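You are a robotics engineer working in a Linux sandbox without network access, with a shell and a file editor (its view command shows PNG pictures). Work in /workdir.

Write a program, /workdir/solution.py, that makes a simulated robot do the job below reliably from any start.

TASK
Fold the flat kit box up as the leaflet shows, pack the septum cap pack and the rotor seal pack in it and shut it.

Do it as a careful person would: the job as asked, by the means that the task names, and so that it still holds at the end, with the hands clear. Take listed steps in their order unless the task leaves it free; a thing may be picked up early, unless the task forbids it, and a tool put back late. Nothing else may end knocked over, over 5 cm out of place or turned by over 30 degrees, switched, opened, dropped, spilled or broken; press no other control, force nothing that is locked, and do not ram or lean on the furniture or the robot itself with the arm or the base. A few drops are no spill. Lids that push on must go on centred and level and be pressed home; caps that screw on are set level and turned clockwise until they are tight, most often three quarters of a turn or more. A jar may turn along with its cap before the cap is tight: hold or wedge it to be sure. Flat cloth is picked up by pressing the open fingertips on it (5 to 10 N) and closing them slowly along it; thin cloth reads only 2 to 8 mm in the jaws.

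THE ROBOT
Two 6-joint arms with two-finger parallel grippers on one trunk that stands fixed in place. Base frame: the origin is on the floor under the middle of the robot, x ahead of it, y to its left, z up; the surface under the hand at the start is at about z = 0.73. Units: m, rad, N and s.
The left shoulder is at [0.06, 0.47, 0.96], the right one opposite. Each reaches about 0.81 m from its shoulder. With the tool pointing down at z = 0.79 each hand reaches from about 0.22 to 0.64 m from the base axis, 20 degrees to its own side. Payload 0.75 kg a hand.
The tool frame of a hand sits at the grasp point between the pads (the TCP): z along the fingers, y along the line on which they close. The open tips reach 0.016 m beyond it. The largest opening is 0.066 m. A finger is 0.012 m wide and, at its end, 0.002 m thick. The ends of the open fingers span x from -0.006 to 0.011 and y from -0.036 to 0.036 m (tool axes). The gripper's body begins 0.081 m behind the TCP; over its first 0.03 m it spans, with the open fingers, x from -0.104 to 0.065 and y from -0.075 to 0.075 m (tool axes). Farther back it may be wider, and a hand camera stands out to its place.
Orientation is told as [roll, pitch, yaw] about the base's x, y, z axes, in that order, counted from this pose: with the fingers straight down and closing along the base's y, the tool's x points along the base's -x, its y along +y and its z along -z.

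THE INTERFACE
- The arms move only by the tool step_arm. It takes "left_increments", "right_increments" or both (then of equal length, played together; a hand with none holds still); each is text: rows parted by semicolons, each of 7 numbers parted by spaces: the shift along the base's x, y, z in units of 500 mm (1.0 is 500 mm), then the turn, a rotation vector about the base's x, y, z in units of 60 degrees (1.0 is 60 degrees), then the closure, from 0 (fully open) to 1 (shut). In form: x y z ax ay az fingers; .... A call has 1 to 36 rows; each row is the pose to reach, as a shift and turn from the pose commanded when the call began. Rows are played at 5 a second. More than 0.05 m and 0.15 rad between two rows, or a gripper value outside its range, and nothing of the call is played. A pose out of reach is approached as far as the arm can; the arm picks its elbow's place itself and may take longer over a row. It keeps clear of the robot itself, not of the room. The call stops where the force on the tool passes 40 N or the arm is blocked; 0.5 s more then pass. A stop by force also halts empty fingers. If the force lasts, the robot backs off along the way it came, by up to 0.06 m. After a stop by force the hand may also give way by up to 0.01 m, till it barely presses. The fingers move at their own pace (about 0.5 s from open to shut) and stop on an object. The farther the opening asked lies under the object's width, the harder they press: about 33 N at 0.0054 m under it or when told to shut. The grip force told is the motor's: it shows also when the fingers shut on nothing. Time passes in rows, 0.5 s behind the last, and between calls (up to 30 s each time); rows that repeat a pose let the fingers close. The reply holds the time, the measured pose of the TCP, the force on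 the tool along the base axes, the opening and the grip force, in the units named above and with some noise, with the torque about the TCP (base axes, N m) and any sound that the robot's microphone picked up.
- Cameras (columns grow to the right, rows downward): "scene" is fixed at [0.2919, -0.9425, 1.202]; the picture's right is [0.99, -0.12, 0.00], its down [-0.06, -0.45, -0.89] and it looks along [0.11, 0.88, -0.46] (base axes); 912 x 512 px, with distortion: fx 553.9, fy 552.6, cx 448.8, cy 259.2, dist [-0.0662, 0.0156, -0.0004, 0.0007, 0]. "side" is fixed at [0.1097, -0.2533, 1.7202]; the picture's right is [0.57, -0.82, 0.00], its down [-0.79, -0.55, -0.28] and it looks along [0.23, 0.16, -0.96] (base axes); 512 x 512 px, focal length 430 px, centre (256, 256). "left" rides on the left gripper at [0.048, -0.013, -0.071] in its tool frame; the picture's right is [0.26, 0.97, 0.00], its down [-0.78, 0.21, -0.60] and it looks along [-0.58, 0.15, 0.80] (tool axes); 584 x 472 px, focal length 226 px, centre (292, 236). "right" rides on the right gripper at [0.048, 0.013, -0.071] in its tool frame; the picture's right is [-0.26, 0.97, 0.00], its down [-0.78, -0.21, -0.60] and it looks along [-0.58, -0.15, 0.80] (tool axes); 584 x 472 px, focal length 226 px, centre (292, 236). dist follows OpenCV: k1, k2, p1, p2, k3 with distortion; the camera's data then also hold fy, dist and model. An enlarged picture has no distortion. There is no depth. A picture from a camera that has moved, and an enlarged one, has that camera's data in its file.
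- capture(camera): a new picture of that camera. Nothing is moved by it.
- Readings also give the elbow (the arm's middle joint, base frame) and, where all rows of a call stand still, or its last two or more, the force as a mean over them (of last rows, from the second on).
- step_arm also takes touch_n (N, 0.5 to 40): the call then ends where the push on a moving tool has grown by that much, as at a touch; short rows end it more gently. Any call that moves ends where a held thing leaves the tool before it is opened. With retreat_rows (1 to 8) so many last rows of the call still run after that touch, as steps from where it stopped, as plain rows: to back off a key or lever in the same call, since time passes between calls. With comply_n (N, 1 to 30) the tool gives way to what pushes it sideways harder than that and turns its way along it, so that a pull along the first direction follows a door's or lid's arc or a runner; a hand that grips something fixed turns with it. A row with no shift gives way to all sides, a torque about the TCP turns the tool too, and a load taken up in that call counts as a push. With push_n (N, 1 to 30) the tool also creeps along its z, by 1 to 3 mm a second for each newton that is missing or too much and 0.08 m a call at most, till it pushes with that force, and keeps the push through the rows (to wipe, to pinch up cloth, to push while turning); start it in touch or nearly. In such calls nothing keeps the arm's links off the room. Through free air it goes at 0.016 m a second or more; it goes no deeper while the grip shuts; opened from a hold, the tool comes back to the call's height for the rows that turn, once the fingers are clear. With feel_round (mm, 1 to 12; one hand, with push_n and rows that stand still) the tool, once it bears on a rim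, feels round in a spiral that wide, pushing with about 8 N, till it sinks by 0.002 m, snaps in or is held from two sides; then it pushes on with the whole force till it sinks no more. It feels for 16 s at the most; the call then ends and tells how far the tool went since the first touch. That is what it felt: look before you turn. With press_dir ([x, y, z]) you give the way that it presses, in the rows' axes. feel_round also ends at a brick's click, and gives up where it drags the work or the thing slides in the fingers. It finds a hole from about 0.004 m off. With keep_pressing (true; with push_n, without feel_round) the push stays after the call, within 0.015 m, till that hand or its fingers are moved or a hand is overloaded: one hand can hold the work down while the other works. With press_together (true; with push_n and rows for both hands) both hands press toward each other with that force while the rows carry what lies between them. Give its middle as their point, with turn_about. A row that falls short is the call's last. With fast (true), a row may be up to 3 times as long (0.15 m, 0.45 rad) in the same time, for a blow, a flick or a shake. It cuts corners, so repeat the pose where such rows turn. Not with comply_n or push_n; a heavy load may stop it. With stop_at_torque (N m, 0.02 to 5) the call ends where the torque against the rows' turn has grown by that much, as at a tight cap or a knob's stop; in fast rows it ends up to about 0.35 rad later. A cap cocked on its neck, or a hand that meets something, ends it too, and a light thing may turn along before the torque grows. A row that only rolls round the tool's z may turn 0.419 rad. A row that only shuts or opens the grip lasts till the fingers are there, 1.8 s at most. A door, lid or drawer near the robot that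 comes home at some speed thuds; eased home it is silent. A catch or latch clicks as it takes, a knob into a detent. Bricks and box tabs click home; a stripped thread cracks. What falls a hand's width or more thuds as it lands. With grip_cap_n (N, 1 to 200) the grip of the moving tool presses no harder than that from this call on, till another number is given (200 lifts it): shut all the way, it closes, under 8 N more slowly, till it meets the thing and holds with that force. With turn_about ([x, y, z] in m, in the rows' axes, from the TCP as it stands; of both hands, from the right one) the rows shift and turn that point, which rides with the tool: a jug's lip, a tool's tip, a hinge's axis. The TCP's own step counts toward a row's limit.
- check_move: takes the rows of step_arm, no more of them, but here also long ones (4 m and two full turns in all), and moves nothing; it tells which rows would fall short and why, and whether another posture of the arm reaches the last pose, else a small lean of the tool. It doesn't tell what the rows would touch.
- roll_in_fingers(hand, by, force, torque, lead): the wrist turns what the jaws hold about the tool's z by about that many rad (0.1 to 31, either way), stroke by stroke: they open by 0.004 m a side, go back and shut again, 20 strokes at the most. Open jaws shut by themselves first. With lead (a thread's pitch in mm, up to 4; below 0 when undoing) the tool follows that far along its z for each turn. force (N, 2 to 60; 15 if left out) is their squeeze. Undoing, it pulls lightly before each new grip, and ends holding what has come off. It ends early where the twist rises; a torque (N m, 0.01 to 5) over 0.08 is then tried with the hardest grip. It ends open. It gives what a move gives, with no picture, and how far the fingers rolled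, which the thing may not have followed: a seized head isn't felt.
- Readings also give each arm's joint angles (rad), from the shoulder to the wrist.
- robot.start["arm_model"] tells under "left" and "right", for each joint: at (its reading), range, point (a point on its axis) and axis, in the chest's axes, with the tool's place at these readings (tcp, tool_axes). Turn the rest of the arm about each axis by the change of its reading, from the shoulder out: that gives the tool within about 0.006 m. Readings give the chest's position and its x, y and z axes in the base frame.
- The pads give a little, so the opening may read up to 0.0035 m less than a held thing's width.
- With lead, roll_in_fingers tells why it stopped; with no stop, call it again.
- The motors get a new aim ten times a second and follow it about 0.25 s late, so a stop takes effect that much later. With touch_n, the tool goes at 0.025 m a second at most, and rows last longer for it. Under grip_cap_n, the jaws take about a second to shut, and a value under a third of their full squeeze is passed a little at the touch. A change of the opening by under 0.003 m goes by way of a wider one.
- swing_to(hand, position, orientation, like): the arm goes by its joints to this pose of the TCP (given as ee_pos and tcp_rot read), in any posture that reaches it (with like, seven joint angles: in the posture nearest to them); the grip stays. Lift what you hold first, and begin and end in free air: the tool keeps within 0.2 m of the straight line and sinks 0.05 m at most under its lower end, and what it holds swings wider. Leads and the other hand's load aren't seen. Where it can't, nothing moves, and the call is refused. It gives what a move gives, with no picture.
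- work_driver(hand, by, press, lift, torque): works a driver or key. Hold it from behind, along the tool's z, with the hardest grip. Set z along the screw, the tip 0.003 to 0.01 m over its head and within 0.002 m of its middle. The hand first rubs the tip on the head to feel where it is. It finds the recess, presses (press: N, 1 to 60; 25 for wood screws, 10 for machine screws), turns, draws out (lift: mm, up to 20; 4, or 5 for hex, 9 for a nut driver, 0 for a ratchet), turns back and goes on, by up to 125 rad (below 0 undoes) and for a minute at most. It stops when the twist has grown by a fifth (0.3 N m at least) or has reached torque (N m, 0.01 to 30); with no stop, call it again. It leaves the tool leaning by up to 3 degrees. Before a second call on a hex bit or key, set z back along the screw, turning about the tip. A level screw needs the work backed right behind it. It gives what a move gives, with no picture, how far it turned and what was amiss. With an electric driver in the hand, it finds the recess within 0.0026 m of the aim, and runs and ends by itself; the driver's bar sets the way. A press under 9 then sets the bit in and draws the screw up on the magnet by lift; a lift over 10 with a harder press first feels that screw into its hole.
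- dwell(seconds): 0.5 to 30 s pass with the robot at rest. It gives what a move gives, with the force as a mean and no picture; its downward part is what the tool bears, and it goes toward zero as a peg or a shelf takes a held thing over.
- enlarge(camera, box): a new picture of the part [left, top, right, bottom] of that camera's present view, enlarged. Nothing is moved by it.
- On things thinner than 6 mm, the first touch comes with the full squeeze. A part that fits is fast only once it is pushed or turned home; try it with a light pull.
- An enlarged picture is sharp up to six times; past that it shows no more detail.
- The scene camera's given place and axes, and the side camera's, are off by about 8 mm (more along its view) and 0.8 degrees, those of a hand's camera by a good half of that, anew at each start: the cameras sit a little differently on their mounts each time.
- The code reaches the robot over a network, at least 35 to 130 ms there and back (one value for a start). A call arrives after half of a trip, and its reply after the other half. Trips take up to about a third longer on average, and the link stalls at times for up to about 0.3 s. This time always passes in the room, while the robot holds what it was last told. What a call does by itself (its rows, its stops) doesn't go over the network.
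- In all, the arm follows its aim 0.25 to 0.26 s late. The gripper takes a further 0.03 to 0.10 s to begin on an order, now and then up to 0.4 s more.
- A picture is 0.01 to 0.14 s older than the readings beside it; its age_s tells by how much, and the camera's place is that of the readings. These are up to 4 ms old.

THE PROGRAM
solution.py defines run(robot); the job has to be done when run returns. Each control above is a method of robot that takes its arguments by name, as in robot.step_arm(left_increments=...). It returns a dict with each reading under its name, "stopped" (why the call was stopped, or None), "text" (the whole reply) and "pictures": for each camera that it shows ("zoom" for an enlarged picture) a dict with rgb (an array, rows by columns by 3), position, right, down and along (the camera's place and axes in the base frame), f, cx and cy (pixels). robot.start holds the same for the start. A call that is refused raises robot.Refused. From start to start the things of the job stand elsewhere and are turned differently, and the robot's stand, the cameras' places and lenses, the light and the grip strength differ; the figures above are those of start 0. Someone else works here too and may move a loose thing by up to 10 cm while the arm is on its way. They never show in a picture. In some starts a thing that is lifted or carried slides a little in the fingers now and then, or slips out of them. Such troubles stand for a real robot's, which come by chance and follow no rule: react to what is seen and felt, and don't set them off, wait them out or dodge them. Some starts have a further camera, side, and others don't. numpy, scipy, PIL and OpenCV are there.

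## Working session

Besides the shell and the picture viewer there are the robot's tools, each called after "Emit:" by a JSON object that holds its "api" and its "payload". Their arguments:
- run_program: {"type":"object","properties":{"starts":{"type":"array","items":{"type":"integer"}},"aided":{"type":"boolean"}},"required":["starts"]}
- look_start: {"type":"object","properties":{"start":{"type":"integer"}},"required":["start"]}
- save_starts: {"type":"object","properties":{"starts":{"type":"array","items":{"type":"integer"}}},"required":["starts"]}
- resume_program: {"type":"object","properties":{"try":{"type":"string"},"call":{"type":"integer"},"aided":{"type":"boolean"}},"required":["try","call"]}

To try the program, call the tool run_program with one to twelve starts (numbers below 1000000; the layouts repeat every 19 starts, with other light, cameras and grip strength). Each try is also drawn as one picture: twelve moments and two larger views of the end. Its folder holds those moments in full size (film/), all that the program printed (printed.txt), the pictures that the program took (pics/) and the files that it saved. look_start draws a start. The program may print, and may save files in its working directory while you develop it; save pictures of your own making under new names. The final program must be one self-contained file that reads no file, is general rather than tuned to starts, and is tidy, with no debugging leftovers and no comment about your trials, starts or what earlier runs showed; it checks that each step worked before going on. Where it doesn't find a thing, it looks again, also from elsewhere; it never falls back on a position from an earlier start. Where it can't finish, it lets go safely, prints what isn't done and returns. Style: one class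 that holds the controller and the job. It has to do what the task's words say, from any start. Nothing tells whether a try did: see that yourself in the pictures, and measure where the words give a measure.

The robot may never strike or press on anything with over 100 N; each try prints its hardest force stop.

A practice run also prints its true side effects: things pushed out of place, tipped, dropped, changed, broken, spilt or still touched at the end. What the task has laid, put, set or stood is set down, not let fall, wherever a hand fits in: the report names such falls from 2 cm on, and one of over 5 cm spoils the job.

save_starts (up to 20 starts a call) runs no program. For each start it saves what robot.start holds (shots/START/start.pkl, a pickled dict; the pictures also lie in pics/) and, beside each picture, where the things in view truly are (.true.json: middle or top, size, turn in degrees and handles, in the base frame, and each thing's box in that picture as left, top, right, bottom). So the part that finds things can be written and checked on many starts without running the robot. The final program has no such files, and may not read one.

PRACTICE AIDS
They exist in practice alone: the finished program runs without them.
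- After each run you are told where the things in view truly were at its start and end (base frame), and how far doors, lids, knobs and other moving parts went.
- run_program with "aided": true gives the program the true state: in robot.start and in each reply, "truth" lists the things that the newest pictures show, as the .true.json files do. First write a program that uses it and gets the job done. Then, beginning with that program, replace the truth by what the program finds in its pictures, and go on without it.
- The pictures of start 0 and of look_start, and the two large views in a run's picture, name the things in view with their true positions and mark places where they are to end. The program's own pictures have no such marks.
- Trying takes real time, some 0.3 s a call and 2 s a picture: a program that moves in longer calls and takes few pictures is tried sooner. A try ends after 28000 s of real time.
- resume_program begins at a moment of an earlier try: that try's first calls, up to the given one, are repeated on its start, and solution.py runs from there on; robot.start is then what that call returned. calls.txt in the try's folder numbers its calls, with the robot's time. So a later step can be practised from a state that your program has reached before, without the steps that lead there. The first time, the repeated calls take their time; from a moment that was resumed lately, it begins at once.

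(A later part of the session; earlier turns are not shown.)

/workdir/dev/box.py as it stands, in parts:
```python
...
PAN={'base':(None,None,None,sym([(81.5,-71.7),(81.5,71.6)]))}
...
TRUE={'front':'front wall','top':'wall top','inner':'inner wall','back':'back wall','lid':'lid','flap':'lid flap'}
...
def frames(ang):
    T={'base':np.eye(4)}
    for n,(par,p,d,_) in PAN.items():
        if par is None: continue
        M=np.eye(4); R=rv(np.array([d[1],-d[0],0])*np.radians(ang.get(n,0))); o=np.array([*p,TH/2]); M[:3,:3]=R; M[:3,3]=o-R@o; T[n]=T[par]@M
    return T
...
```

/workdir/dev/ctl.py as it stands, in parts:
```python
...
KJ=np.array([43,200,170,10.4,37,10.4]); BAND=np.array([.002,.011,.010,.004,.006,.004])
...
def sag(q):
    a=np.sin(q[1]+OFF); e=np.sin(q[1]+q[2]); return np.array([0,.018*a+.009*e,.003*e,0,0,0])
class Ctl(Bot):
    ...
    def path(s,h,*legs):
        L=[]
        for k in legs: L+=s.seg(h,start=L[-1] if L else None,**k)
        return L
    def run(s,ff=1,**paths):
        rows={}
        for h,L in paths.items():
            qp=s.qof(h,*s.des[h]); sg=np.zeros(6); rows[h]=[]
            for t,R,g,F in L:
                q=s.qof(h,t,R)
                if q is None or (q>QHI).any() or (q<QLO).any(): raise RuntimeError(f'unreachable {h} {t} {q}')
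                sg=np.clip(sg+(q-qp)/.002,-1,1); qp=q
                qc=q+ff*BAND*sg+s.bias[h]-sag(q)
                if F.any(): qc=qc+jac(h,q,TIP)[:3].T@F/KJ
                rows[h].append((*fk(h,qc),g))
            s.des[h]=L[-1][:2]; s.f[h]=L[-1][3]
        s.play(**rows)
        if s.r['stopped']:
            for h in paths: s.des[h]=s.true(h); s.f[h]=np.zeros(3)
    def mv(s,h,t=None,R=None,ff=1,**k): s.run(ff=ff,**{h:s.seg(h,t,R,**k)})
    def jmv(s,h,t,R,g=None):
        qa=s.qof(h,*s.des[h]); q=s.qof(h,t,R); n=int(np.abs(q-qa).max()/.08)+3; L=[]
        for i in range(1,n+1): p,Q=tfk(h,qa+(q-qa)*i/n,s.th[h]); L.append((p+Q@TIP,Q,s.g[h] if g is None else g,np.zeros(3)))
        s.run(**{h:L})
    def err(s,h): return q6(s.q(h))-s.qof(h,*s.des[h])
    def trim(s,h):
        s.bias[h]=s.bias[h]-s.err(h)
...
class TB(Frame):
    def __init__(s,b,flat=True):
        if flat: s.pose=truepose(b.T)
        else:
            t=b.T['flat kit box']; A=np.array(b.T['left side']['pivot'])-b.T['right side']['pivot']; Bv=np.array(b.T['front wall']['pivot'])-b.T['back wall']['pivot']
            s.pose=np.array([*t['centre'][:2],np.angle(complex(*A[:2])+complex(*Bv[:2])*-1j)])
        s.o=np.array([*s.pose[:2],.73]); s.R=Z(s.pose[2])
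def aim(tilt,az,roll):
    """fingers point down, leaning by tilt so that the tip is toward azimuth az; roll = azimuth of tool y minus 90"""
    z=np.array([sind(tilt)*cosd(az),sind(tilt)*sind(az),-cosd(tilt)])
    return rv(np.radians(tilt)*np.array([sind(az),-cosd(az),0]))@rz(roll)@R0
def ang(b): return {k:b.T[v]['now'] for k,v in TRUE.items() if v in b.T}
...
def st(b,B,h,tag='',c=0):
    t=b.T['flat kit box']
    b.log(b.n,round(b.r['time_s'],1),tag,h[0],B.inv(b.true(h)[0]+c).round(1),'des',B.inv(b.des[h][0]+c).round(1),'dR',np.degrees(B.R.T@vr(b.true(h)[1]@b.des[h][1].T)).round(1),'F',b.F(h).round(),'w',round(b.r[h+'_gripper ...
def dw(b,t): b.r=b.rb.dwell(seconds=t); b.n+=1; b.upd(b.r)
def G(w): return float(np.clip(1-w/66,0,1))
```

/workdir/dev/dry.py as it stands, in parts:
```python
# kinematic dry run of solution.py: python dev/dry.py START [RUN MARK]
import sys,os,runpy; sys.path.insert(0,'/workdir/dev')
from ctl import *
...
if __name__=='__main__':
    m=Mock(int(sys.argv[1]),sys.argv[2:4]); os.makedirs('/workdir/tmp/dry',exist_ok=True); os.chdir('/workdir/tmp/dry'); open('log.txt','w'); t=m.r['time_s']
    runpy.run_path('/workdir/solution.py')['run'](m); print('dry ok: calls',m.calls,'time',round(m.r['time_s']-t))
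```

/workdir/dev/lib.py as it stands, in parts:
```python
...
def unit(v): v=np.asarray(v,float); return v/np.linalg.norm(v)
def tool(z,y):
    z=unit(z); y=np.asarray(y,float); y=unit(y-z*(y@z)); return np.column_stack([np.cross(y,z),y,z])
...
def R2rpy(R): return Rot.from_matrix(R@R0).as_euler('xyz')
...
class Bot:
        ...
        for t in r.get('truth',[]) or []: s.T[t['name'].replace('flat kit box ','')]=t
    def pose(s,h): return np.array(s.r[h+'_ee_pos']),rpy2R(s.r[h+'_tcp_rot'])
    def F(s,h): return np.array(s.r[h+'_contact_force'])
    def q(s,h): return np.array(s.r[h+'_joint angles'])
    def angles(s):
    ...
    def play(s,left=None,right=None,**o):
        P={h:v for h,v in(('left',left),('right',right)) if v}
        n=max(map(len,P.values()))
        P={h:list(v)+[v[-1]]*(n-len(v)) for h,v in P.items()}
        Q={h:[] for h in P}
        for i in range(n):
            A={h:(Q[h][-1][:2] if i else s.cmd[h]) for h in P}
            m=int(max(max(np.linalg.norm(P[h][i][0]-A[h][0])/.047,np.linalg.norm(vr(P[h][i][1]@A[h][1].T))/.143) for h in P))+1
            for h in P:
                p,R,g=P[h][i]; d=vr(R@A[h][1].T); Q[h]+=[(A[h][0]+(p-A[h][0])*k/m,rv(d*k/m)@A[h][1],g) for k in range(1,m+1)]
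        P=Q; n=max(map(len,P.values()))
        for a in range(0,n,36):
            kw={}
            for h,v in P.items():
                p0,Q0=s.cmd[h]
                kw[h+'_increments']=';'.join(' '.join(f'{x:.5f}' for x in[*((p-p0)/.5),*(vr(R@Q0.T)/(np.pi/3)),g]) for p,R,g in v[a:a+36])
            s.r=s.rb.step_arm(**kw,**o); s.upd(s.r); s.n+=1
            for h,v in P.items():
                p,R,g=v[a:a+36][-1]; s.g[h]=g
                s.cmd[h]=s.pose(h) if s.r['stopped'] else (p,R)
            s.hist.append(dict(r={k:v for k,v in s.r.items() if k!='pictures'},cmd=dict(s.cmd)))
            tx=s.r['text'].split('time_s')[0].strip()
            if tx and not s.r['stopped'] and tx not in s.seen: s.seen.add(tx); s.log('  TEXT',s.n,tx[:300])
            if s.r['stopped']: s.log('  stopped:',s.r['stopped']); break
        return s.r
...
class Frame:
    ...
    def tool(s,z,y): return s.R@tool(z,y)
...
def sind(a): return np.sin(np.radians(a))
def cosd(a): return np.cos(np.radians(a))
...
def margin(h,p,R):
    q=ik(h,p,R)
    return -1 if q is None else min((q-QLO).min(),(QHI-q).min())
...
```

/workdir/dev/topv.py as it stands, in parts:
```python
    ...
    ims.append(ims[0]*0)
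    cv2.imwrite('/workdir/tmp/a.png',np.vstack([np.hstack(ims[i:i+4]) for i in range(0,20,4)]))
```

```bash
cd /workdir; cat > dev/sim.py <<'E'
# rough local physics model with the robot's interface (no pictures)
import sys,os,runpy,mujoco; sys.path.insert(0,'/workdir/dev')
from ctl import *
from scipy.spatial import ConvexHull
S=lambda v:' '.join(f'{x:.6g}' for x in np.ravel(v))
FING=[(x,y,0) for x in(-3.5,8.5) for y in(0,1.5)]+[(x,y,62) for x in(-22,27) for y in(0,24)]+[(x,y,72) for x in(-25,30) for y in(0,24)]+[(x,y,90) for x in(-12,16) for y in(0,22)]
HAND={'rail':((-25,25),(-70,70),(88,125)),'cam':((32,65),(-28,28),(85,110)),'d405':((-108,-58),(-23,23),(113,160)),'neck':((-60,30),(-30,30),(125,216))}
LEN={'front':163,'top':157,'inner':157,'back':162,'lid':154,'flap':143,'side':136,'fear':43,'bear':43,'wing':119}
KH=.045/np.radians(15)/136
def build(pose,ang0={},packs=None,mu=.35):
    A='';W=''
    def panel(n):
        nonlocal A
        par,p,d,poly=PAN[n]; P=np.array(poly,float)
        if n=='inner': P=P[np.abs(P[:,1]-176)>.1]
        V=np.array([(*q,z) for q in P for z in(0,3)])/1000
        A+=f'<mesh name="{n}" vertex="{S(V)}"/>'; s=f'<geom name="{n}" type="mesh" mesh="{n}" density="170" friction="{mu}"/>'
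        if par: k=KH*LEN[n.strip("+-")]; s=f'<joint name="{n}" pos="{S([p[0]/1000,p[1]/1000,.0015])}" axis="{d[1]} {-d[0]} 0" stiffness="{k}" damping="{k*.03}" armature="2e-5" range="-1 3.1"/>'+s
        else: s='<freejoint name="box"/>'+s
        for c in PAN:
            if PAN[c][0]==n: s+=panel(c)
        return f'<body name="{n}"'+(f' pos="{pose[0]} {pose[1]} .73" euler="0 0 {pose[2]}"' if not par else '')+f'>{s}</body>'
    W+=panel('base'); E='';U=''
    for i,(sz,p) in enumerate(zip(((.045,.024,.012),(.039,.021,.011)),packs or((.56,.2,0),(.56,.12,0)))):
        W+=f'<body name="pack{i}" pos="{p[0]} {p[1]} {.73+sz[2]}" euler="0 0 {p[2]}"><freejoint/><geom name="pack{i}" type="box" size="{S(sz)}" mass=".04" friction=".5"/></body>'
    for sy in(1,-1): A+=f'<mesh name="f{sy}" vertex="{S([(x/1e3,sy*y/1e3,.016-h/1e3) for x,y,h in FING])}"/>'
    for h in SH:
        g=SG[h]; J=lambda i,ax:f'<joint name="{h}{i}" axis="{ax}" frictionloss="{BAND[i]*KJ[i]*.8}" damping="{KJ[i]*.06}" armature="{KJ[i]*.0008}" solreffriction=".008 1" solimpfriction=".99 .999 .001"/>'
        I=lambda m:f'<inertial pos="0 0 .05" mass="{m}" diaginertia=".002 .002 .002"/>'
        H=''.join(f'<geom name="{h}_{n}" type="box" pos="{S([np.mean(x)/1e3,np.mean(y)/1e3,.016-np.mean(z)/1e3])}" size="{S([np.ptp(v)/2e3 for v in(x,y,z)])}" mass=".02"/>' for n,(x,y,z) in HAND.items())
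        for sy in(1,-1): H+=f'<body name="{h}f{sy}" gravcomp="1"><joint name="{h}f{sy}" type="slide" axis="0 {sy} 0" range="0 .0335" damping="60" armature=".3"/><geom name="{h}_f{sy}" type="mesh" mesh="f{sy}" mass=".03" friction="1"/></body>'
        b=lambda p:f'<body gravcomp="1" pos="{S(p)}">'
        W+=b(SH[h])+J(0,f'0 0 {g}')+J(1,'0 1 0')+I(.8)+b([.06,0,.3])+J(2,'0 1 0')+I(.5)+f'<geom name="{h}_fore" type="capsule" size=".028" fromto="0 0 0 0 0 .29" contype="2" conaffinity="2"/>'+b([0,0,LF])+J(3,f'0 0 {g}')+J(4,'0 1 0')+J(5,f'0 0 {g}')+I(.3)+f'<body name="{h}" gravcomp="1" pos="0 0 {LW}">{H}</body></body></body></body>'
        E+=f'<joint joint1="{h}f1" joint2="{h}f-1" solref=".004 1"/>'
        U+=''.join(f'<position joint="{h}{i}" kp="{KJ[i]}"/>' for i in range(6))+f'<position joint="{h}f1" kp="12000" forcerange="-50 50"/>'
    X=''.join(f'<exclude body1="{h}f1" body2="{h}f-1"/>' for h in SH)
    return mujoco.MjModel.from_xml_string(f'''<mujoco><compiler angle="radian"/><option timestep=".001" cone="elliptic" impratio="10" integrator="implicitfast"/><default><geom solref=".004 1" solimp=".97 .99 .001"/></default><asset>{A}</asset>
<worldbody><geom name="table" type="box" pos=".6 0 .68" size=".4 1 .05" friction="{mu}"/><geom name="platform" type="box" pos="0 0 .79" size=".18 .7 .04"/>{W}</worldbody><contact>{X}</contact><equality>{E}</equality><actuator>{U}</actuator></mujoco>''')
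class Sim:
    class Refused(Exception): pass
    def __init__(s,pose=(.36,-.02,0),rest={},packs=None,mu=.35,err=None):
        s.m=build(pose,packs=packs,mu=mu); s.d=mujoco.MjData(s.m); m,d=s.m,s.d; s.N=[n for n in PAN if n!='base']; s.ia=np.array([m.joint(n).qposadr[0] for n in s.N])
        s.rest=np.radians([rest.get(n,0.) for n in s.N]); d.qpos[s.ia]=s.rest; s.ja={h:m.joint(h+'0').qposadr[0] for h in SH}; s.cmd={}; s.frames=[]; s.calls=0; s.latch=False
        s.err={h:np.zeros(6) for h in SH}; s.aim=np.zeros(14); s.touch={}; s.cap_n={}
        for i,h in enumerate(SH):
            p=np.array([.33,-.3*SG[h],.95]); q=ik(h,p,R0); d.qpos[s.ja[h]:s.ja[h]+6]=q; s.aim[i*7:i*7+6]=q-sag(q); s.cmd[h]=fk(h,q-sag(q)); d.ctrl[i*7:i*7+6]=q
        s.f=s.aim.copy(); s.run(.3); s.start=s.out()
    def run(s,T,goal=None):
        m,d=s.m,s.d; n=round(T/.01); a0=s.aim.copy(); goal=a0 if goal is None else goal
        for k in range(n):
            s.aim=a0+(goal-a0)*(k+1)/n; s.aim[[6,13]]=goal[[6,13]]; s.f+=(s.aim-s.f)*.08; c=s.f.copy()
            for i,h in enumerate(SH): c[i*7:i*7+6]+=sag(c[i*7:i*7+6])+s.err[h]
            d.ctrl[:]=c; a=d.qpos[s.ia]; x=a-s.rest/.62; y=np.radians(12); s.rest+=.62*(x-np.clip(x,-y,y))*.02; m.qpos_spring[s.ia]=s.rest
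            i=[s.N.index(n) for n in('front','top','inner')]
            if not s.latch and np.abs(np.degrees(a[i])-90).max()<25 and abs(np.degrees(a[i]).sum()-270)<6 and abs(np.degrees(a[i[0]])-90)<6: s.latch=True; print('latch',d.time)
            if s.latch:
                m.qpos_spring[s.ia[i]]=np.pi/2
                for n_ in('front','top','inner'): m.jnt_stiffness[m.joint(n_).id]=5; m.dof_damping[m.joint(n_).dofadr[0]]=.1
            mujoco.mj_step(m,d,10)
            if k%5==0:
                f=np.zeros(6)
                for j in range(d.ncon):
                    g=sorted(m.geom(int(x)).name for x in d.contact.geom[j]); hs=[x for x in g if '_' in x]
                    if hs and(len(hs)==2 or any(x[-2:] not in('f1','-1') for x in hs) or 'platform' in g): mujoco.mj_contactForce(m,d,j,f); key=(s.calls+1,*g); s.touch[key]=max(s.touch.get(key,0),f[0])
    def force(s,h):
        F=np.zeros(3); f=np.zeros(6); m,d=s.m,s.d
        for j in range(d.ncon):
            for sg,g in zip((-1,1),d.contact.geom[j]):
                if m.geom(int(g)).name.startswith(h+'_'): mujoco.mj_contactForce(m,d,j,f); F+=sg*d.contact.frame[j].reshape(3,3).T@f[:3]
        return F
    def out(s,**k):
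        m,d=s.m,s.d; r=dict(time_s=d.time,stopped=None,text='',**k)
        for i,h in enumerate(SH):
            q=d.qpos[s.ja[h]:s.ja[h]+6]-s.err[h]; p,R=fk(h,q); r.update({h+'_ee_pos':list(p),h+'_tcp_rot':list(R2rpy(R)),h+'_joint angles':list(np.insert(q,2,0)),h+'_contact_force':list(s.force(h)),h+'_gripper_width':2*d.qpos[s.ja[h]+6],h+'_grip_force':abs(d.actuator_force[i*7+6])/2})
        R=d.body('base').xmat.reshape(3,3); o=d.body('base').xpos
        T=[dict(name='flat kit box',centre=list(o+R[:,2]*.0015),yaw=np.degrees(np.arctan2(R[1,0],R[0,0]))+180,tilt=round(np.degrees(np.arccos(min(1,R[2,2])))))]
        for n,a in zip(s.N,d.qpos[s.ia]): T.append(dict(name='flat kit box '+TRUE[n],now=np.degrees(a),pivot=list(d.joint(n).xanchor)))
        for i,n in enumerate(('septum cap pack','rotor seal pack')): Q=d.body(f'pack{i}').xmat; T.append(dict(name=n,centre=list(d.body(f'pack{i}').xpos),yaw=np.degrees(np.arctan2(Q[3],Q[0]))))
        r['truth']=T; return r
    def step_arm(s,**k):
        A={h:np.array([[float(x) for x in r.split()] for r in k[h+'_increments'].split(';')]) for h in SH if h+'_increments' in k}; c0=dict(s.cmd)
        for j in range(len(next(iter(A.values())))):
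            goal=s.aim.copy()
            for i,h in enumerate(SH):
                if h in A:
                    a=A[h][j]; s.cmd[h]=(c0[h][0]+a[:3]*.5,rv(a[3:6]*np.pi/3)@c0[h][1]); q=ik(h,*s.cmd[h]); assert q is not None and margin(h,*s.cmd[h])>0,('unreachable',h,q)
                    goal[i*7:i*7+6]=q; goal[i*7+6]=.033*(1-a[6])-(.002 if a[6]>.99 else 0)
            s.run(.2,goal)
        s.run(.5); s.calls+=1; return s.out()
    def dwell(s,seconds): s.run(min(seconds,2)); s.calls+=1; return s.out()
    def capture(s,camera): s.calls+=1; return s.out(pictures={camera:None})
    def render(s,c,az=-60,el=35,dist=.6,half=.17,W=380,H=300):
        m,d=s.m,s.d; e=np.array([cosd(el)*cosd(az),cosd(el)*sind(az),sind(el)]); r=unit(np.cross([0,0,1],e)); u=np.cross(e,r); o=np.asarray(c,float)+e*dist
        x,y=np.meshgrid(np.linspace(-1,1,W)*half,np.linspace(1,-1,H)*half*H/W); V=x[...,None]*r+y[...,None]*u-e*dist; V/=np.linalg.norm(V,axis=2)[...,None]
        g=np.zeros(W*H,np.int32); D=np.zeros(W*H); Nn=np.zeros(W*H*3); grp=np.array([1,1,1,0,0,0],np.uint8); m.geom_group[m.geom('platform').id]=4
        mujoco.mj_multiRay(m,d,o,V.ravel(),grp,1,-1,g,D,Nn,W*H,10)
        col=np.array([(110,110,190) if n.startswith('left') else (190,120,110) if n.startswith('right') else (90,140,90) if n=='table' else (220,220,220) if 'pack' in n else (90,200,250) if 'ear' in n else (140,200,215) if 'wing' in n or n in('flap','top') else (120,180,230) for n in(m.geom(i).name for i in range(m.ngeom))]+[(255,255,255)],float)
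        im=(col[g]*(.55+.45*np.abs(Nn.reshape(-1,3)@unit([.3,-.5,.8])))[:,None]).reshape(H,W,3); g=g.reshape(H,W); im[(g!=np.roll(g,1,0))|(g!=np.roll(g,1,1))]*=.5
        return im.astype(np.uint8)
    def snap(s,tag,c,**k):
        im=s.render(c,**k); cv2.putText(im,str(tag),(4,14),0,.5,(0,0,0),1); s.frames.append(im)
    def finish(s,cols=4):
        for k,v in s.touch.items():
            if v>0: print('TOUCH',k,round(v,1))
        F=s.frames
        if F: F=F+[F[0]*0]*(-len(F)%cols); cv2.imwrite('/workdir/tmp/a.png',np.vstack([np.hstack(F[i:i+cols]) for i in range(0,len(F),cols)]))
def local(**k):
    os.makedirs('/workdir/tmp/dry',exist_ok=True); os.chdir('/workdir/tmp/dry'); r=Sim(**k); b=Ctl(r); b.logf=sys.stdout; return r,b
E
cat > dev/t1.py <<'E'
from sim import *
import time; t=time.time()
r,b=local(); B=TB(b,False); h='right'; s=-1
def pose(x,z,rho,wd,cmd=None,**k):
    y=np.array([s*cosd(rho),0,sind(rho)]); R=B.tool([s*sind(rho),0,-cosd(rho)],-y*s)
    return dict(t=B.p(*(np.array([s*x,-30,z])+y*wd/2)),R=R,g=G(cmd or wd),**k)
k=pose(66,40,-3,66); b.jmv(h,k['t'],k['R'],g=0)
b.mv(h,**pose(66,10,-3.5,66,v=.05)); b.trim(h)
b.mv(h,**pose(66,3.5,-3.5,66,v=.03,F=[0,0,-10])); st(b,B,h,'down'); r.snap('down',B.p(-80,0,30))
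for rho,w in((-3,60),(-2,56.8),(-1,53.6),(0,50.4)):
    b.mv(h,**pose(129.3-w-3,3,rho,w+3,cmd=66*(1-b.g[h]))); b.mv(h,g=G(w)); st(b,B,h,rho)
def pa(a,cmd,**k):
    xi=75
    e=np.array([81.5+47.8*cosd(a)+sind(a)-xi,1.5+47.8*sind(a)-1.5*cosd(a)-3]); return pose(xi,3+max(0,sind(a)*1.),np.degrees(np.arctan2(e[1],e[0])),np.linalg.norm(e),cmd,**k)
for A,c in(((15,25),50.4),((35,),47.2),((45,),47.2),((50,),47.2)):
    b.run(right=b.path(h,*[pa(a,c,w=.4) for a in A])); st(b,B,h,A[-1]); r.snap(A,B.p(-80,0,30))
b.mv(h,**pa(30,47.2,w=.5)); b.mv(h,**pose(66,10,5,66,F=[0,0,0])); st(b,B,h,'rel')
r.finish(); print(time.time()-t)
E
cd dev; python t1.py
```

```text
3 5.8 down r [-100.5  -33.3    1.7] des [-98.9 -30.    1.5] dR [-0.4  0.7 -0.3] F [-1. -3. 13.] w 66.0 0  [0. 0. 2.] 0
5 7.2 -3 r [-99.7 -33.1   1.6] des [-97.8 -30.    1.4] dR [-0.9  0.3  0.2] F [-2. -3. 12.] w 61.5 4  [-1.  0.  2.] 0
7 8.6 -2 r [-100.3  -32.8    1.9] des [-99.4 -30.    2. ] dR [-0.7 -0.   0.1] F [-2. -3. 11.] w 59.9 9 side-=1 [-1.  1.  2.] 0
9 10.0 -1 r [-101.8  -32.5    2.5] des [-101.   -30.     2.5] dR [-0.7 -0.   0.1] F [-2. -2. 10.] w 56.6 9 side-=2 [-1.  1.  2.] 0
11 11.4 0 r [-103.1  -32.2    3. ] des [-102.6  -30.     3. ] dR [-0.6 -0.1  0.1] F [-2. -2.  9.] w 53.6 10 side-=3 [-1.  1.  2.] 0
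12 12.9 25 r [-101.9  -31.9   11.8] des [-100.1  -30.    12.1] dR [-0.9 -0.2  0.5] F [-1. -1. 11.] w 51.3 3 side-=24 [-1.  1.  2.] 0
13 13.8 35 r [-101.   -31.8   15.2] des [-98.1 -30.   15.9] dR [-1.  -0.1  0.6] F [-1. -1. 11.] w 48.9 5 side-=33 [-1.  1.  2.] 0
14 14.9 45 r [-99.  -31.6  18.4] des [-95.5 -30.   19.3] dR [-1.1 -0.1  0.8] F [-1. -1. 10.] w 47.7 2 side-=41 [-1.  1.  2.] 0
15 15.8 50 r [-97.9 -31.5  19.8] des [-94.  -30.   20.8] dR [-1.1 -0.   0.8] F [-1. -1. 10.] w 47.2 0 side-=45 [-0.  1.  2.] 0
17 18.2 rel r [-98.4 -29.6  14.4] des [-98.9 -30.   12.9] dR [ 0.  -0.  -0.1] F [0. 0. 0.] w 66.0 0 side-=19 [7. 2. 2.] 0
3.4520797729492188
```

View /workdir/tmp/a.png

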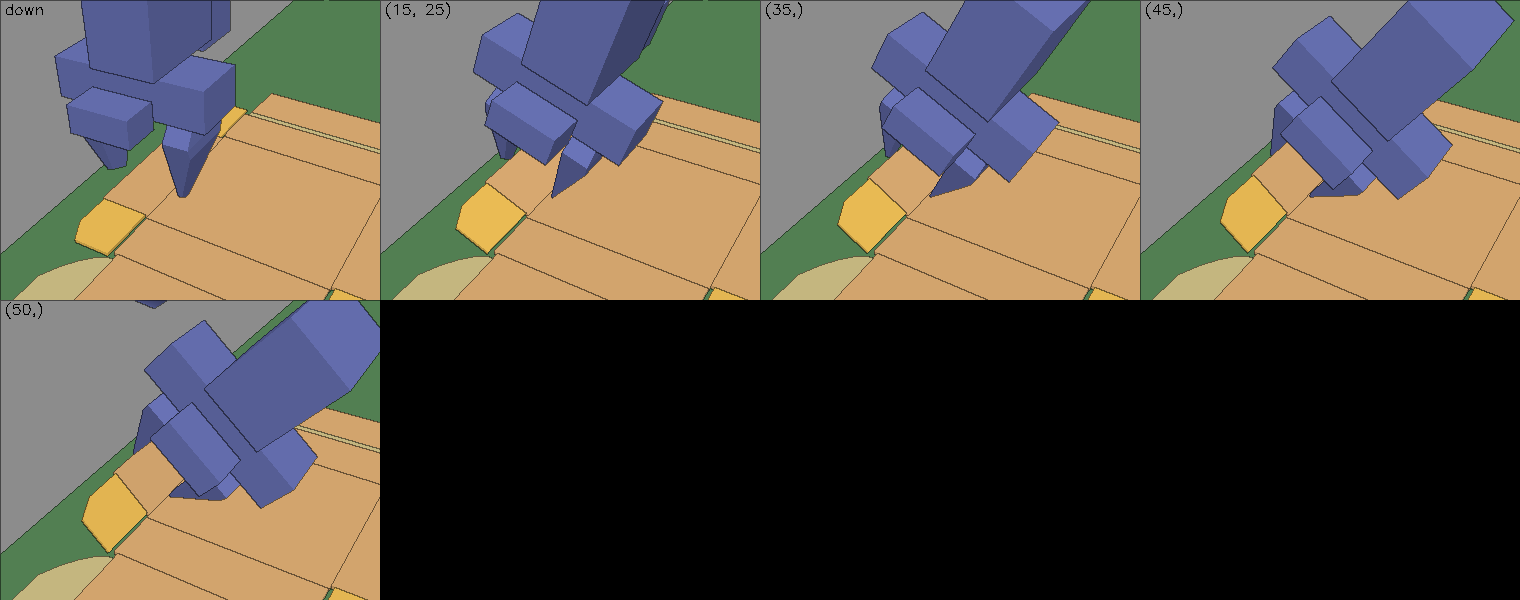

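```bash
cd /workdir; cat > dev/job.py <<'E'
from ctl import *
OTHER={'left':'right','right':'left'}
class Job(Ctl):
    snap=lambda s,*a,**k:None
    def see(s):
        if not hasattr(s.rb,'snap'): s.cap('side')
        s.B=TB(s,False); s.A=ang(s)
    def st(s,h,tag=''): st(s,s.B,h,tag)
    def P(s,h,x,y,z,az=0,wd=0,f=0,rho=0,lean=0,cmd=None,flip=False,**k):
        """pad of finger f (+1: the one toward az, -1, 0: middle) at (x,y), its lowest point at z; rho raises finger +1; lean: tip away from own shoulder"""
        d=np.array([cosd(az),sind(az),0]); e=np.array([-d[1],d[0],0]); out=s.B.R.T@np.array([.6,SG[h]*.8,0]); e*=np.sign(e@out)
        yv=d*cosd(rho)+[0,0,sind(rho)]; zv=(d*sind(rho)-[0,0,cosd(rho)])*cosd(lean)+e*sind(lean)
        R=tool(zv,yv)
        if (R[:,0]@e>0)!=flip: R=tool(zv,-yv)
        p=np.array([x,y,z+6*abs(R[2,0])])-f*yv*wd/2
        return dict(t=s.B.p(*p),R=s.B.R@R,g=G(wd if cmd is None else cmd),**k)
    def do(s,h,*legs): s.run(**{h:s.path(h,*legs)})
    def up(s,h,z=90):
        t=s.des[h][0].copy(); t[2]=max(t[2],.73+z/1000); s.do(h,dict(F=[0,0,0]),dict(t=t))
    def to(s,h,k,z=90):
        s.up(h,z); t=k['t'].copy(); t[2]=max(t[2],.73+z/1000); s.jmv(h,t,k['R'],k['g']); s.do(h,dict(k,t=k['t']+[0,0,.006],v=.1)); s.trim(h)
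    def park(s,h): s.up(h); s.jmv(h,np.array([.33,-.3*SG[h],.93]),R0)
    def hold(s,h,x,y,z=3,F=14,**k):
        k={'wd':66,'lean':35,**k}; s.to(h,s.P(h,x,y,z+3,**k)); s.do(h,s.P(h,x,y,z,v=.03,**k),dict(F=[0,0,-F]))
    def flap(s,h,az,at,along,**o):
        """pose maker for a flap whose hinge lies at distance `at` toward az"""
        d=np.array([cosd(az),sind(az)]); c=d*at+np.abs(d[::-1])*along
        return lambda u,z,**k:s.P(h,*(c+d*u),z,az=az,**{**o,**k})
    def lift(s,h,Q,W,top=50):
        s.to(h,Q(W-63,7,f=-1,wd=66,rho=-3.5))
        s.do(h,Q(W-63,3.5,f=-1,wd=66,rho=-3.5,v=.03,F=[0,0,-10])); c=66
        for rho,w in((-3,60),(-2,56.8),(-1,53.6),(0,50.4)):
            s.do(h,Q(W-w-3,3,f=-1,wd=w+3,rho=rho,cmd=c),dict(g=G(w))); c=w
        def pa(a,cmd):
            u=W-54; e=np.array([W*cosd(a)+sind(a)-u,W*sind(a)-1.5*cosd(a)-1.5])
            return Q(u,3+sind(a),f=-1,rho=np.degrees(np.arctan2(e[1],e[0])),wd=np.linalg.norm(e),cmd=cmd,w=.4)
        s.do(h,pa(15,50.4),pa(25,50.4),pa(35,47.2),pa(top,47.2)); s.st(h,'lifted'); s.snap('lifted')
        s.do(h,pa(30,47.2),dict(F=[0,0,0]),dict(Q(W-58,8,f=-1,wd=66,rho=12),n=3)); s.up(h,60)
    def sweep(s,h,Q,W,a0,top,**k):
        r=W-9; z0=max(4,min(W*sind(a0)-12,r*sind(a0)))
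        s.to(h,Q(W*cosd(a0)+6,z0,f=1,wd=66)); L=[Q(W*cosd(a0)+6,z0,f=1,wd=66,v=.05)]; ov=W*sind(a0)+1.5-z0
        for a in[*np.arange(a0,top-5,12),top]:
            if a<90: u=W*cosd(a)+1.5*sind(a)-3*cosd(a); z=1.5+W*sind(a)-ov
            else: rr=min(r,W-ov+(a-90)*.3); u=rr*cosd(a)+1.5*sind(a); z=1.5+rr*sind(a)-1.5*cosd(a)
            L.append(Q(u,z,f=1,wd=66,v=.06))
        s.do(h,*L,dict(n=8)); s.st(h,'over'); s.snap('over')
        s.do(h,*[Q(r*cosd(a)+3*sind(a),4+r*sind(a),f=1,wd=66,v=.08) for a in np.arange(top-15,50,-15)]); s.up(h)
    def side(s,sg):
        az=90-90*sg; n='side'+'+-'[sg<0]; s.see()
        s.lift('right',s.flap('right',az,81.5,-30,lean=20 if sg>0 else 0),47.8); s.see(); s.park('right')
        s.hold('left',0,50); s.see()
        s.sweep('right',s.flap('right',az,81.5,-35,lean=35),47.8,s.A[n],136); s.park('left'); s.see(); s.st('right',n)
    def ear(s,sg,fy):
        h='left' if fy>0 else 'right'; s.see(); a=s.A['side'+'+-'[sg<0]]
        Q=lambda u,v,z=18,**k:s.P(h,sg*(81.5+u),fy*(68.2+v),z,az=90-90*sg,**{'f':-1,'wd':66,'lean':30,'v':.06,**k})
        s.to(h,Q(48*cosd(a)+21,34)); s.do(h,Q(48*cosd(a)+21,34),Q(0,38),Q(-22,32)); s.snap('a'); s.do(h,Q(-36,12),Q(-38,-10)); s.snap('b');s.do(h,Q(-32,-28)); s.snap('c')
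        s.do(h,Q(-20,-32,wd=40),Q(-10,-32,wd=20),Q(0,-32,wd=0,f=0),dict(n=8)); s.st(h,'pinched'); s.snap('d')
        s.do(h,dict(Q(-35,-25),n=3),Q(-38,0,z=25),Q(-38,15,z=50)); s.up(h); s.st(h,'ear')
E
cat >> dev/sim.py <<'E'
def localjob(view={},c=(0,0,30),**k):
    from job import Job
    os.makedirs('/workdir/tmp/dry',exist_ok=True); os.chdir('/workdir/tmp/dry'); r=Sim(**k); b=Job(r); b.logf=sys.stdout; b.see(); b.snap=lambda tag:r.snap(tag,b.B.p(*c),**view); return r,b
E
cat > dev/t1.py <<'E'
from sim import *
r,b=localjob(dict(az=-10,el=30,half=.22))
b.side(1); b.side(-1)
r.finish()
E
cd dev; python t1.py 2>&1 | tail -20
```

```text
9 14.6 lifted r [ 94.7 -34.6  20.9] des [ 94.1 -30.   22.4] dR [ 0.6  1.5 -0.3] F [ 1. -1. 10.] w 47.6 1 side+=45 [-1. -0.  2.] 0
21 46.0 over r [ 39.9 -40.6  41.1] des [ 21.6 -35.   33. ] dR [ 0.9 -1.6 -2.4] F [ 4.  0. -2.] w 66.6 2 side+=98 [-3. -2.  2.] 0
25 56.2 side+ r [ 77.1 -28.7  93.6] des [ 75.4 -29.2  90. ] dR [ 0.3 -0.2 -0. ] F [0. 0. 0.] w 66.0 0 side+=19 [0. 0. 2.] 0
34 69.3 lifted r [-102.7  -28.1   19.3] des [-94.1 -30.   20.8] dR [-0.8  1.   0.1] F [-2. -1. 13.] w 45.5 5 side+=18 [0. 0. 2.] 0
46 100.3 over r [-21.3 -32.8  33.4] des [-21.6 -35.   33. ] dR [ 0.5  0.  -0. ] F [0. 0. 0.] w 66.0 0 side+=18 [ 1. -0.  2.] 0
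50 110.5 side- r [-69.5 -30.9  94.4] des [-70.4 -35.1  90. ] dR [ 1.  -0.1  0.1] F [0. 0. 0.] w 66.0 0 side+=18 [0. 0. 2.] 0
TOUCH (28, 'platform', 'right_rail') 5.8
TOUCH (29, 'platform', 'right_rail') 29.3
TOUCH (30, 'platform', 'right_rail') 28.9
TOUCH (31, 'platform', 'right_rail') 19.6
TOUCH (32, 'platform', 'right_rail') 13.1
TOUCH (33, 'platform', 'right_rail') 11.8
TOUCH (34, 'platform', 'right_rail') 17.7
```

```bash
cd /workdir/dev; cat > t2.py <<'E'
import sim,sys
from sim import *
for M in(.045,.025,.012):
    sim.KH=M/np.radians(15)/136
    r,b=local(pose=(.404,-.076,np.radians(16)),rest={'side-':32}); B=TB(b,False); h='right'; s=-1
    def pad(x,z,y=-20,**k): return dict(t=B.p(s*(x-33),y,z),R=B.tool([0,sind(15),-cosd(15)],[1,0,0]),g=0,**k)
    RL=B.tool([0,-sind(35),-cosd(35)],[-1,0,0]); b.jmv('left',B.p(10,50,40),RL,g=0); b.mv('left',B.p(10,50,6),v=.05); b.mv('left',F=[0,0,-14]); B=TB(b,False)
    k=pad(122,70); b.jmv(h,k['t'],k['R'],g=0)
    def arc(a,r=40): return pad(81.5+r*cosd(a)+1.5*sind(a),1.5+r*sind(a)-1.5*cosd(a)+3,v=.06)
    b.run(right=b.path(h,pad(122,70),pad(122,22)))
    for top,t in((120,0),(150,0)):
        b.run(right=b.path(h,*[arc(a) for a in [*range(45,top,15),top]])); st(b,B,h,top)
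        b.run(right=b.path(h,*[arc(a) for a in range(top-15,44,-15)])); st(b,B,h,'back')
E
python t2.py
```

```text
6 15.1 120 r [-28.7 -20.1  43.4] des [-29.8 -20.   39.9] dR [-0.7 -0.4 -0. ] F [0. 0. 0.] w 66.0 0 side-=18 [-0.  0.  2.] 0
7 16.6 back r [-76.8 -19.8  36.6] des [-77.8 -20.   31.7] dR [-0.6 -0.5 -0.1] F [0. 0. 0.] w 66.0 0 side-=18 [-0.  0.  2.] 0
8 18.7 150 r [-13.3 -20.1  29.4] des [-14.6 -20.   25.8] dR [-0.7 -0.4 -0. ] F [0. 0. 0.] w 66.0 0 side-=18 [-0.  1.  2.] 0
9 20.6 back r [-76.8 -19.8  36.6] des [-77.8 -20.   31.7] dR [-0.6 -0.5 -0.1] F [0. 0. 0.] w 66.0 0 side-=18 [-0.  1.  2.] 0
6 15.1 120 r [-28.7 -20.1  43.4] des [-29.8 -20.   39.9] dR [-0.7 -0.4 -0. ] F [0. 0. 0.] w 66.0 0 side-=18 fear-=-1 bear-=-1 [-0.  0.  2.] 0
7 16.6 back r [-76.8 -19.8  36.6] des [-77.8 -20.   31.7] dR [-0.6 -0.5 -0.1] F [0. 0. 0.] w 66.0 0 side-=18 fear-=-1 bear-=-1 [-0.  0.  2.] 0
8 18.7 150 r [-13.3 -20.1  29.4] des [-14.6 -20.   25.8] dR [-0.7 -0.4 -0. ] F [0. 0. 0.] w 66.0 0 side-=18 fear-=-1 bear-=-1 [-0.  0.  2.] 0
9 20.6 back r [-76.8 -19.8  36.6] des [-77.8 -20.   31.7] dR [-0.6 -0.5 -0.1] F [0. 0. 0.] w 66.0 0 side-=18 fear-=-1 bear-=-1 [-0.  1.  2.] 0
6 15.1 120 r [-28.7 -20.1  43.4] des [-29.8 -20.   39.9] dR [-0.7 -0.4 -0. ] F [0. 0. 0.] w 66.0 0 side-=15 fear-=-1 bear-=-1 [-0.  0.  2.] 0
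7 16.6 back r [-76.8 -19.8  36.6] des [-77.8 -20.   31.7] dR [-0.6 -0.5 -0.1] F [0. 0. 0.] w 66.0 0 side-=15 fear-=-1 bear-=-1 [-0.  0.  2.] 0
8 18.7 150 r [-13.3 -20.1  29.4] des [-14.6 -20.   25.8] dR [-0.7 -0.4 -0. ] F [0. 0. 0.] w 66.0 0 side-=15 fear-=-1 bear-=-1 [-0.  0.  2.] 0
9 20.6 back r [-76.8 -19.8  36.6] des [-77.8 -20.   31.7] dR [-0.6 -0.5 -0.1] F [0. 0. 0.] w 66.0 0 side-=15 fear-=-1 bear-=-1 [-0.  1.  2.] 0
```

```bash
cd /workdir/dev; python - <<'E'
s=open('sim.py').read()
s=s.replace("x=a-s.rest/.62; y=np.radians(12); s.rest+=.62*(x-np.clip(x,-y,y))*.02;","s.rest+=.02*(np.maximum(0,.6*(a-.21)-s.rest)+.5*np.minimum(0,a+.38-s.rest));")
open('sim.py','w').write(s)
E
python t2.py
```

```text
6 15.1 120 r [-28.7 -20.1  43.4] des [-29.8 -20.   39.9] dR [-0.7 -0.4 -0. ] F [0. 0. 0.] w 66.0 0 side-=32 [0. 0. 2.] 0
7 16.6 back r [-76.8 -19.8  36.6] des [-77.8 -20.   31.7] dR [-0.6 -0.5 -0.1] F [0. 0. 0.] w 66.0 0 side-=32 [0. 0. 2.] 0
8 18.7 150 r [-13.3 -20.1  29.4] des [-14.6 -20.   25.8] dR [-0.7 -0.4 -0. ] F [0. 0. 0.] w 66.0 0 side-=32 [-0.  1.  2.] 0
9 20.6 back r [-76.8 -19.8  36.6] des [-77.8 -20.   31.7] dR [-0.6 -0.5 -0.1] F [0. 0. 0.] w 66.0 0 side-=32 [-0.  1.  2.] 0
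6 15.1 120 r [-29.9 -20.5  43.3] des [-29.8 -20.   39.9] dR [-0.8 -0.   0. ] F [0. 0. 0.] w 66.0 0 side-=43 fear-=-1 [0. 0. 2.] 0
7 16.6 back r [-76.8 -19.8  36.6] des [-77.8 -20.   31.7] dR [-0.6 -0.5 -0.1] F [0. 0. 0.] w 66.0 0 side-=43 [0. 1. 2.] 0
8 18.7 150 r [-13.3 -20.1  29.4] des [-14.6 -20.   25.8] dR [-0.7 -0.4 -0. ] F [0. 0. 0.] w 66.0 0 side-=43 [0. 1. 2.] 0
9 20.6 back r [-76.8 -19.8  36.6] des [-77.8 -20.   31.7] dR [-0.6 -0.5 -0.1] F [0. 0. 0.] w 66.0 0 side-=43 [-0.  1.  2.] 0
6 15.1 120 r [-28.7 -20.1  43.4] des [-29.8 -20.   39.9] dR [-0.7 -0.4 -0. ] F [0. 0. 0.] w 66.0 0 side-=31 fear-=-1 bear-=-1 [-0.  0.  2.] 0
7 16.6 back r [-76.8 -19.8  36.6] des [-77.8 -20.   31.7] dR [-0.6 -0.5 -0.1] F [0. 0. 0.] w 66.0 0 side-=31 fear-=-1 bear-=-1 [-0.  0.  2.] 0
8 18.7 150 r [-13.3 -20.1  29.4] des [-14.6 -20.   25.8] dR [-0.7 -0.4 -0. ] F [0. 0. 0.] w 66.0 0 side-=31 fear-=-1 bear-=-1 [-0.  0.  2.] 0
9 20.6 back r [-76.8 -19.8  36.6] des [-77.8 -20.   31.7] dR [-0.6 -0.5 -0.1] F [0. 0. 0.] w 66.0 0 side-=31 fear-=-1 bear-=-1 [-0.  1.  2.] 0
```

```bash
cd /workdir/dev; sed -i 's/BAND\[i\]\*KJ\[i\]\*.8/BAND[i]*KJ[i]*1.1/; s/solreffriction=".008 1" solimpfriction=".99 .999 .001"/solreffriction=".004 1" solimpfriction=".9995 .9999 .001"/' sim.py; python t2.py
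```

```text
6 15.1 120 r [-29.  -19.8  44.3] des [-29.8 -20.   39.9] dR [-0.6 -0.4 -0.1] F [0. 0. 0.] w 66.0 0 side-=32 [-0.  0.  2.] 0
7 16.6 back r [-76.4 -19.9  35.8] des [-77.8 -20.   31.7] dR [-0.7 -0.4 -0.1] F [0. 0. 0.] w 66.0 0 side-=32 [-0.  0.  2.] 0
8 18.7 150 r [-13.6 -19.8  30.3] des [-14.6 -20.   25.8] dR [-0.6 -0.5 -0.1] F [0. 0. 0.] w 66.0 0 side-=32 [-0.  0.  2.] 0
9 20.6 back r [-76.4 -19.9  35.8] des [-77.8 -20.   31.7] dR [-0.7 -0.4 -0.1] F [0. 0. 0.] w 66.0 0 side-=32 [-0.  0.  2.] 0
6 15.1 120 r [-29.  -19.8  44.3] des [-29.8 -20.   39.9] dR [-0.6 -0.4 -0.1] F [0. 0. 0.] w 66.0 0 side-=31 fear-=-1 [-0.  0.  2.] 0
7 16.6 back r [-76.4 -19.9  35.8] des [-77.8 -20.   31.7] dR [-0.7 -0.4 -0.1] F [0. 0. 0.] w 66.0 0 side-=31 fear-=-1 [-0.  0.  2.] 0
8 18.7 150 r [-13.6 -19.8  30.3] des [-14.6 -20.   25.8] dR [-0.6 -0.5 -0.1] F [0. 0. 0.] w 66.0 0 side-=31 fear-=-1 [-0.  0.  2.] 0
9 20.6 back r [-76.4 -19.9  35.8] des [-77.8 -20.   31.7] dR [-0.7 -0.4 -0.1] F [0. 0. 0.] w 66.0 0 side-=31 fear-=-1 [-0.  0.  2.] 0
6 15.1 120 r [-29.  -19.8  44.3] des [-29.8 -20.   39.9] dR [-0.6 -0.4 -0.1] F [0. 0. 0.] w 66.0 0 side-=31 fear-=-1 bear-=-1 [-0.  0.  2.] 0
7 16.6 back r [-76.4 -19.9  35.8] des [-77.8 -20.   31.7] dR [-0.7 -0.4 -0.1] F [0. 0. 0.] w 66.0 0 side-=31 fear-=-1 bear-=-1 [-0.  0.  2.] 0
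8 18.7 150 r [-13.6 -19.8  30.3] des [-14.6 -20.   25.8] dR [-0.6 -0.5 -0.1] F [0. 0. 0.] w 66.0 0 side-=31 fear-=-1 bear-=-1 [-0.  0.  2.] 0
9 20.6 back r [-76.4 -19.9  35.8] des [-77.8 -20.   31.7] dR [-0.7 -0.4 -0.1] F [0. 0. 0.] w 66.0 0 side-=31 fear-=-1 bear-=-1 [-0.  0.  2.] 0
```

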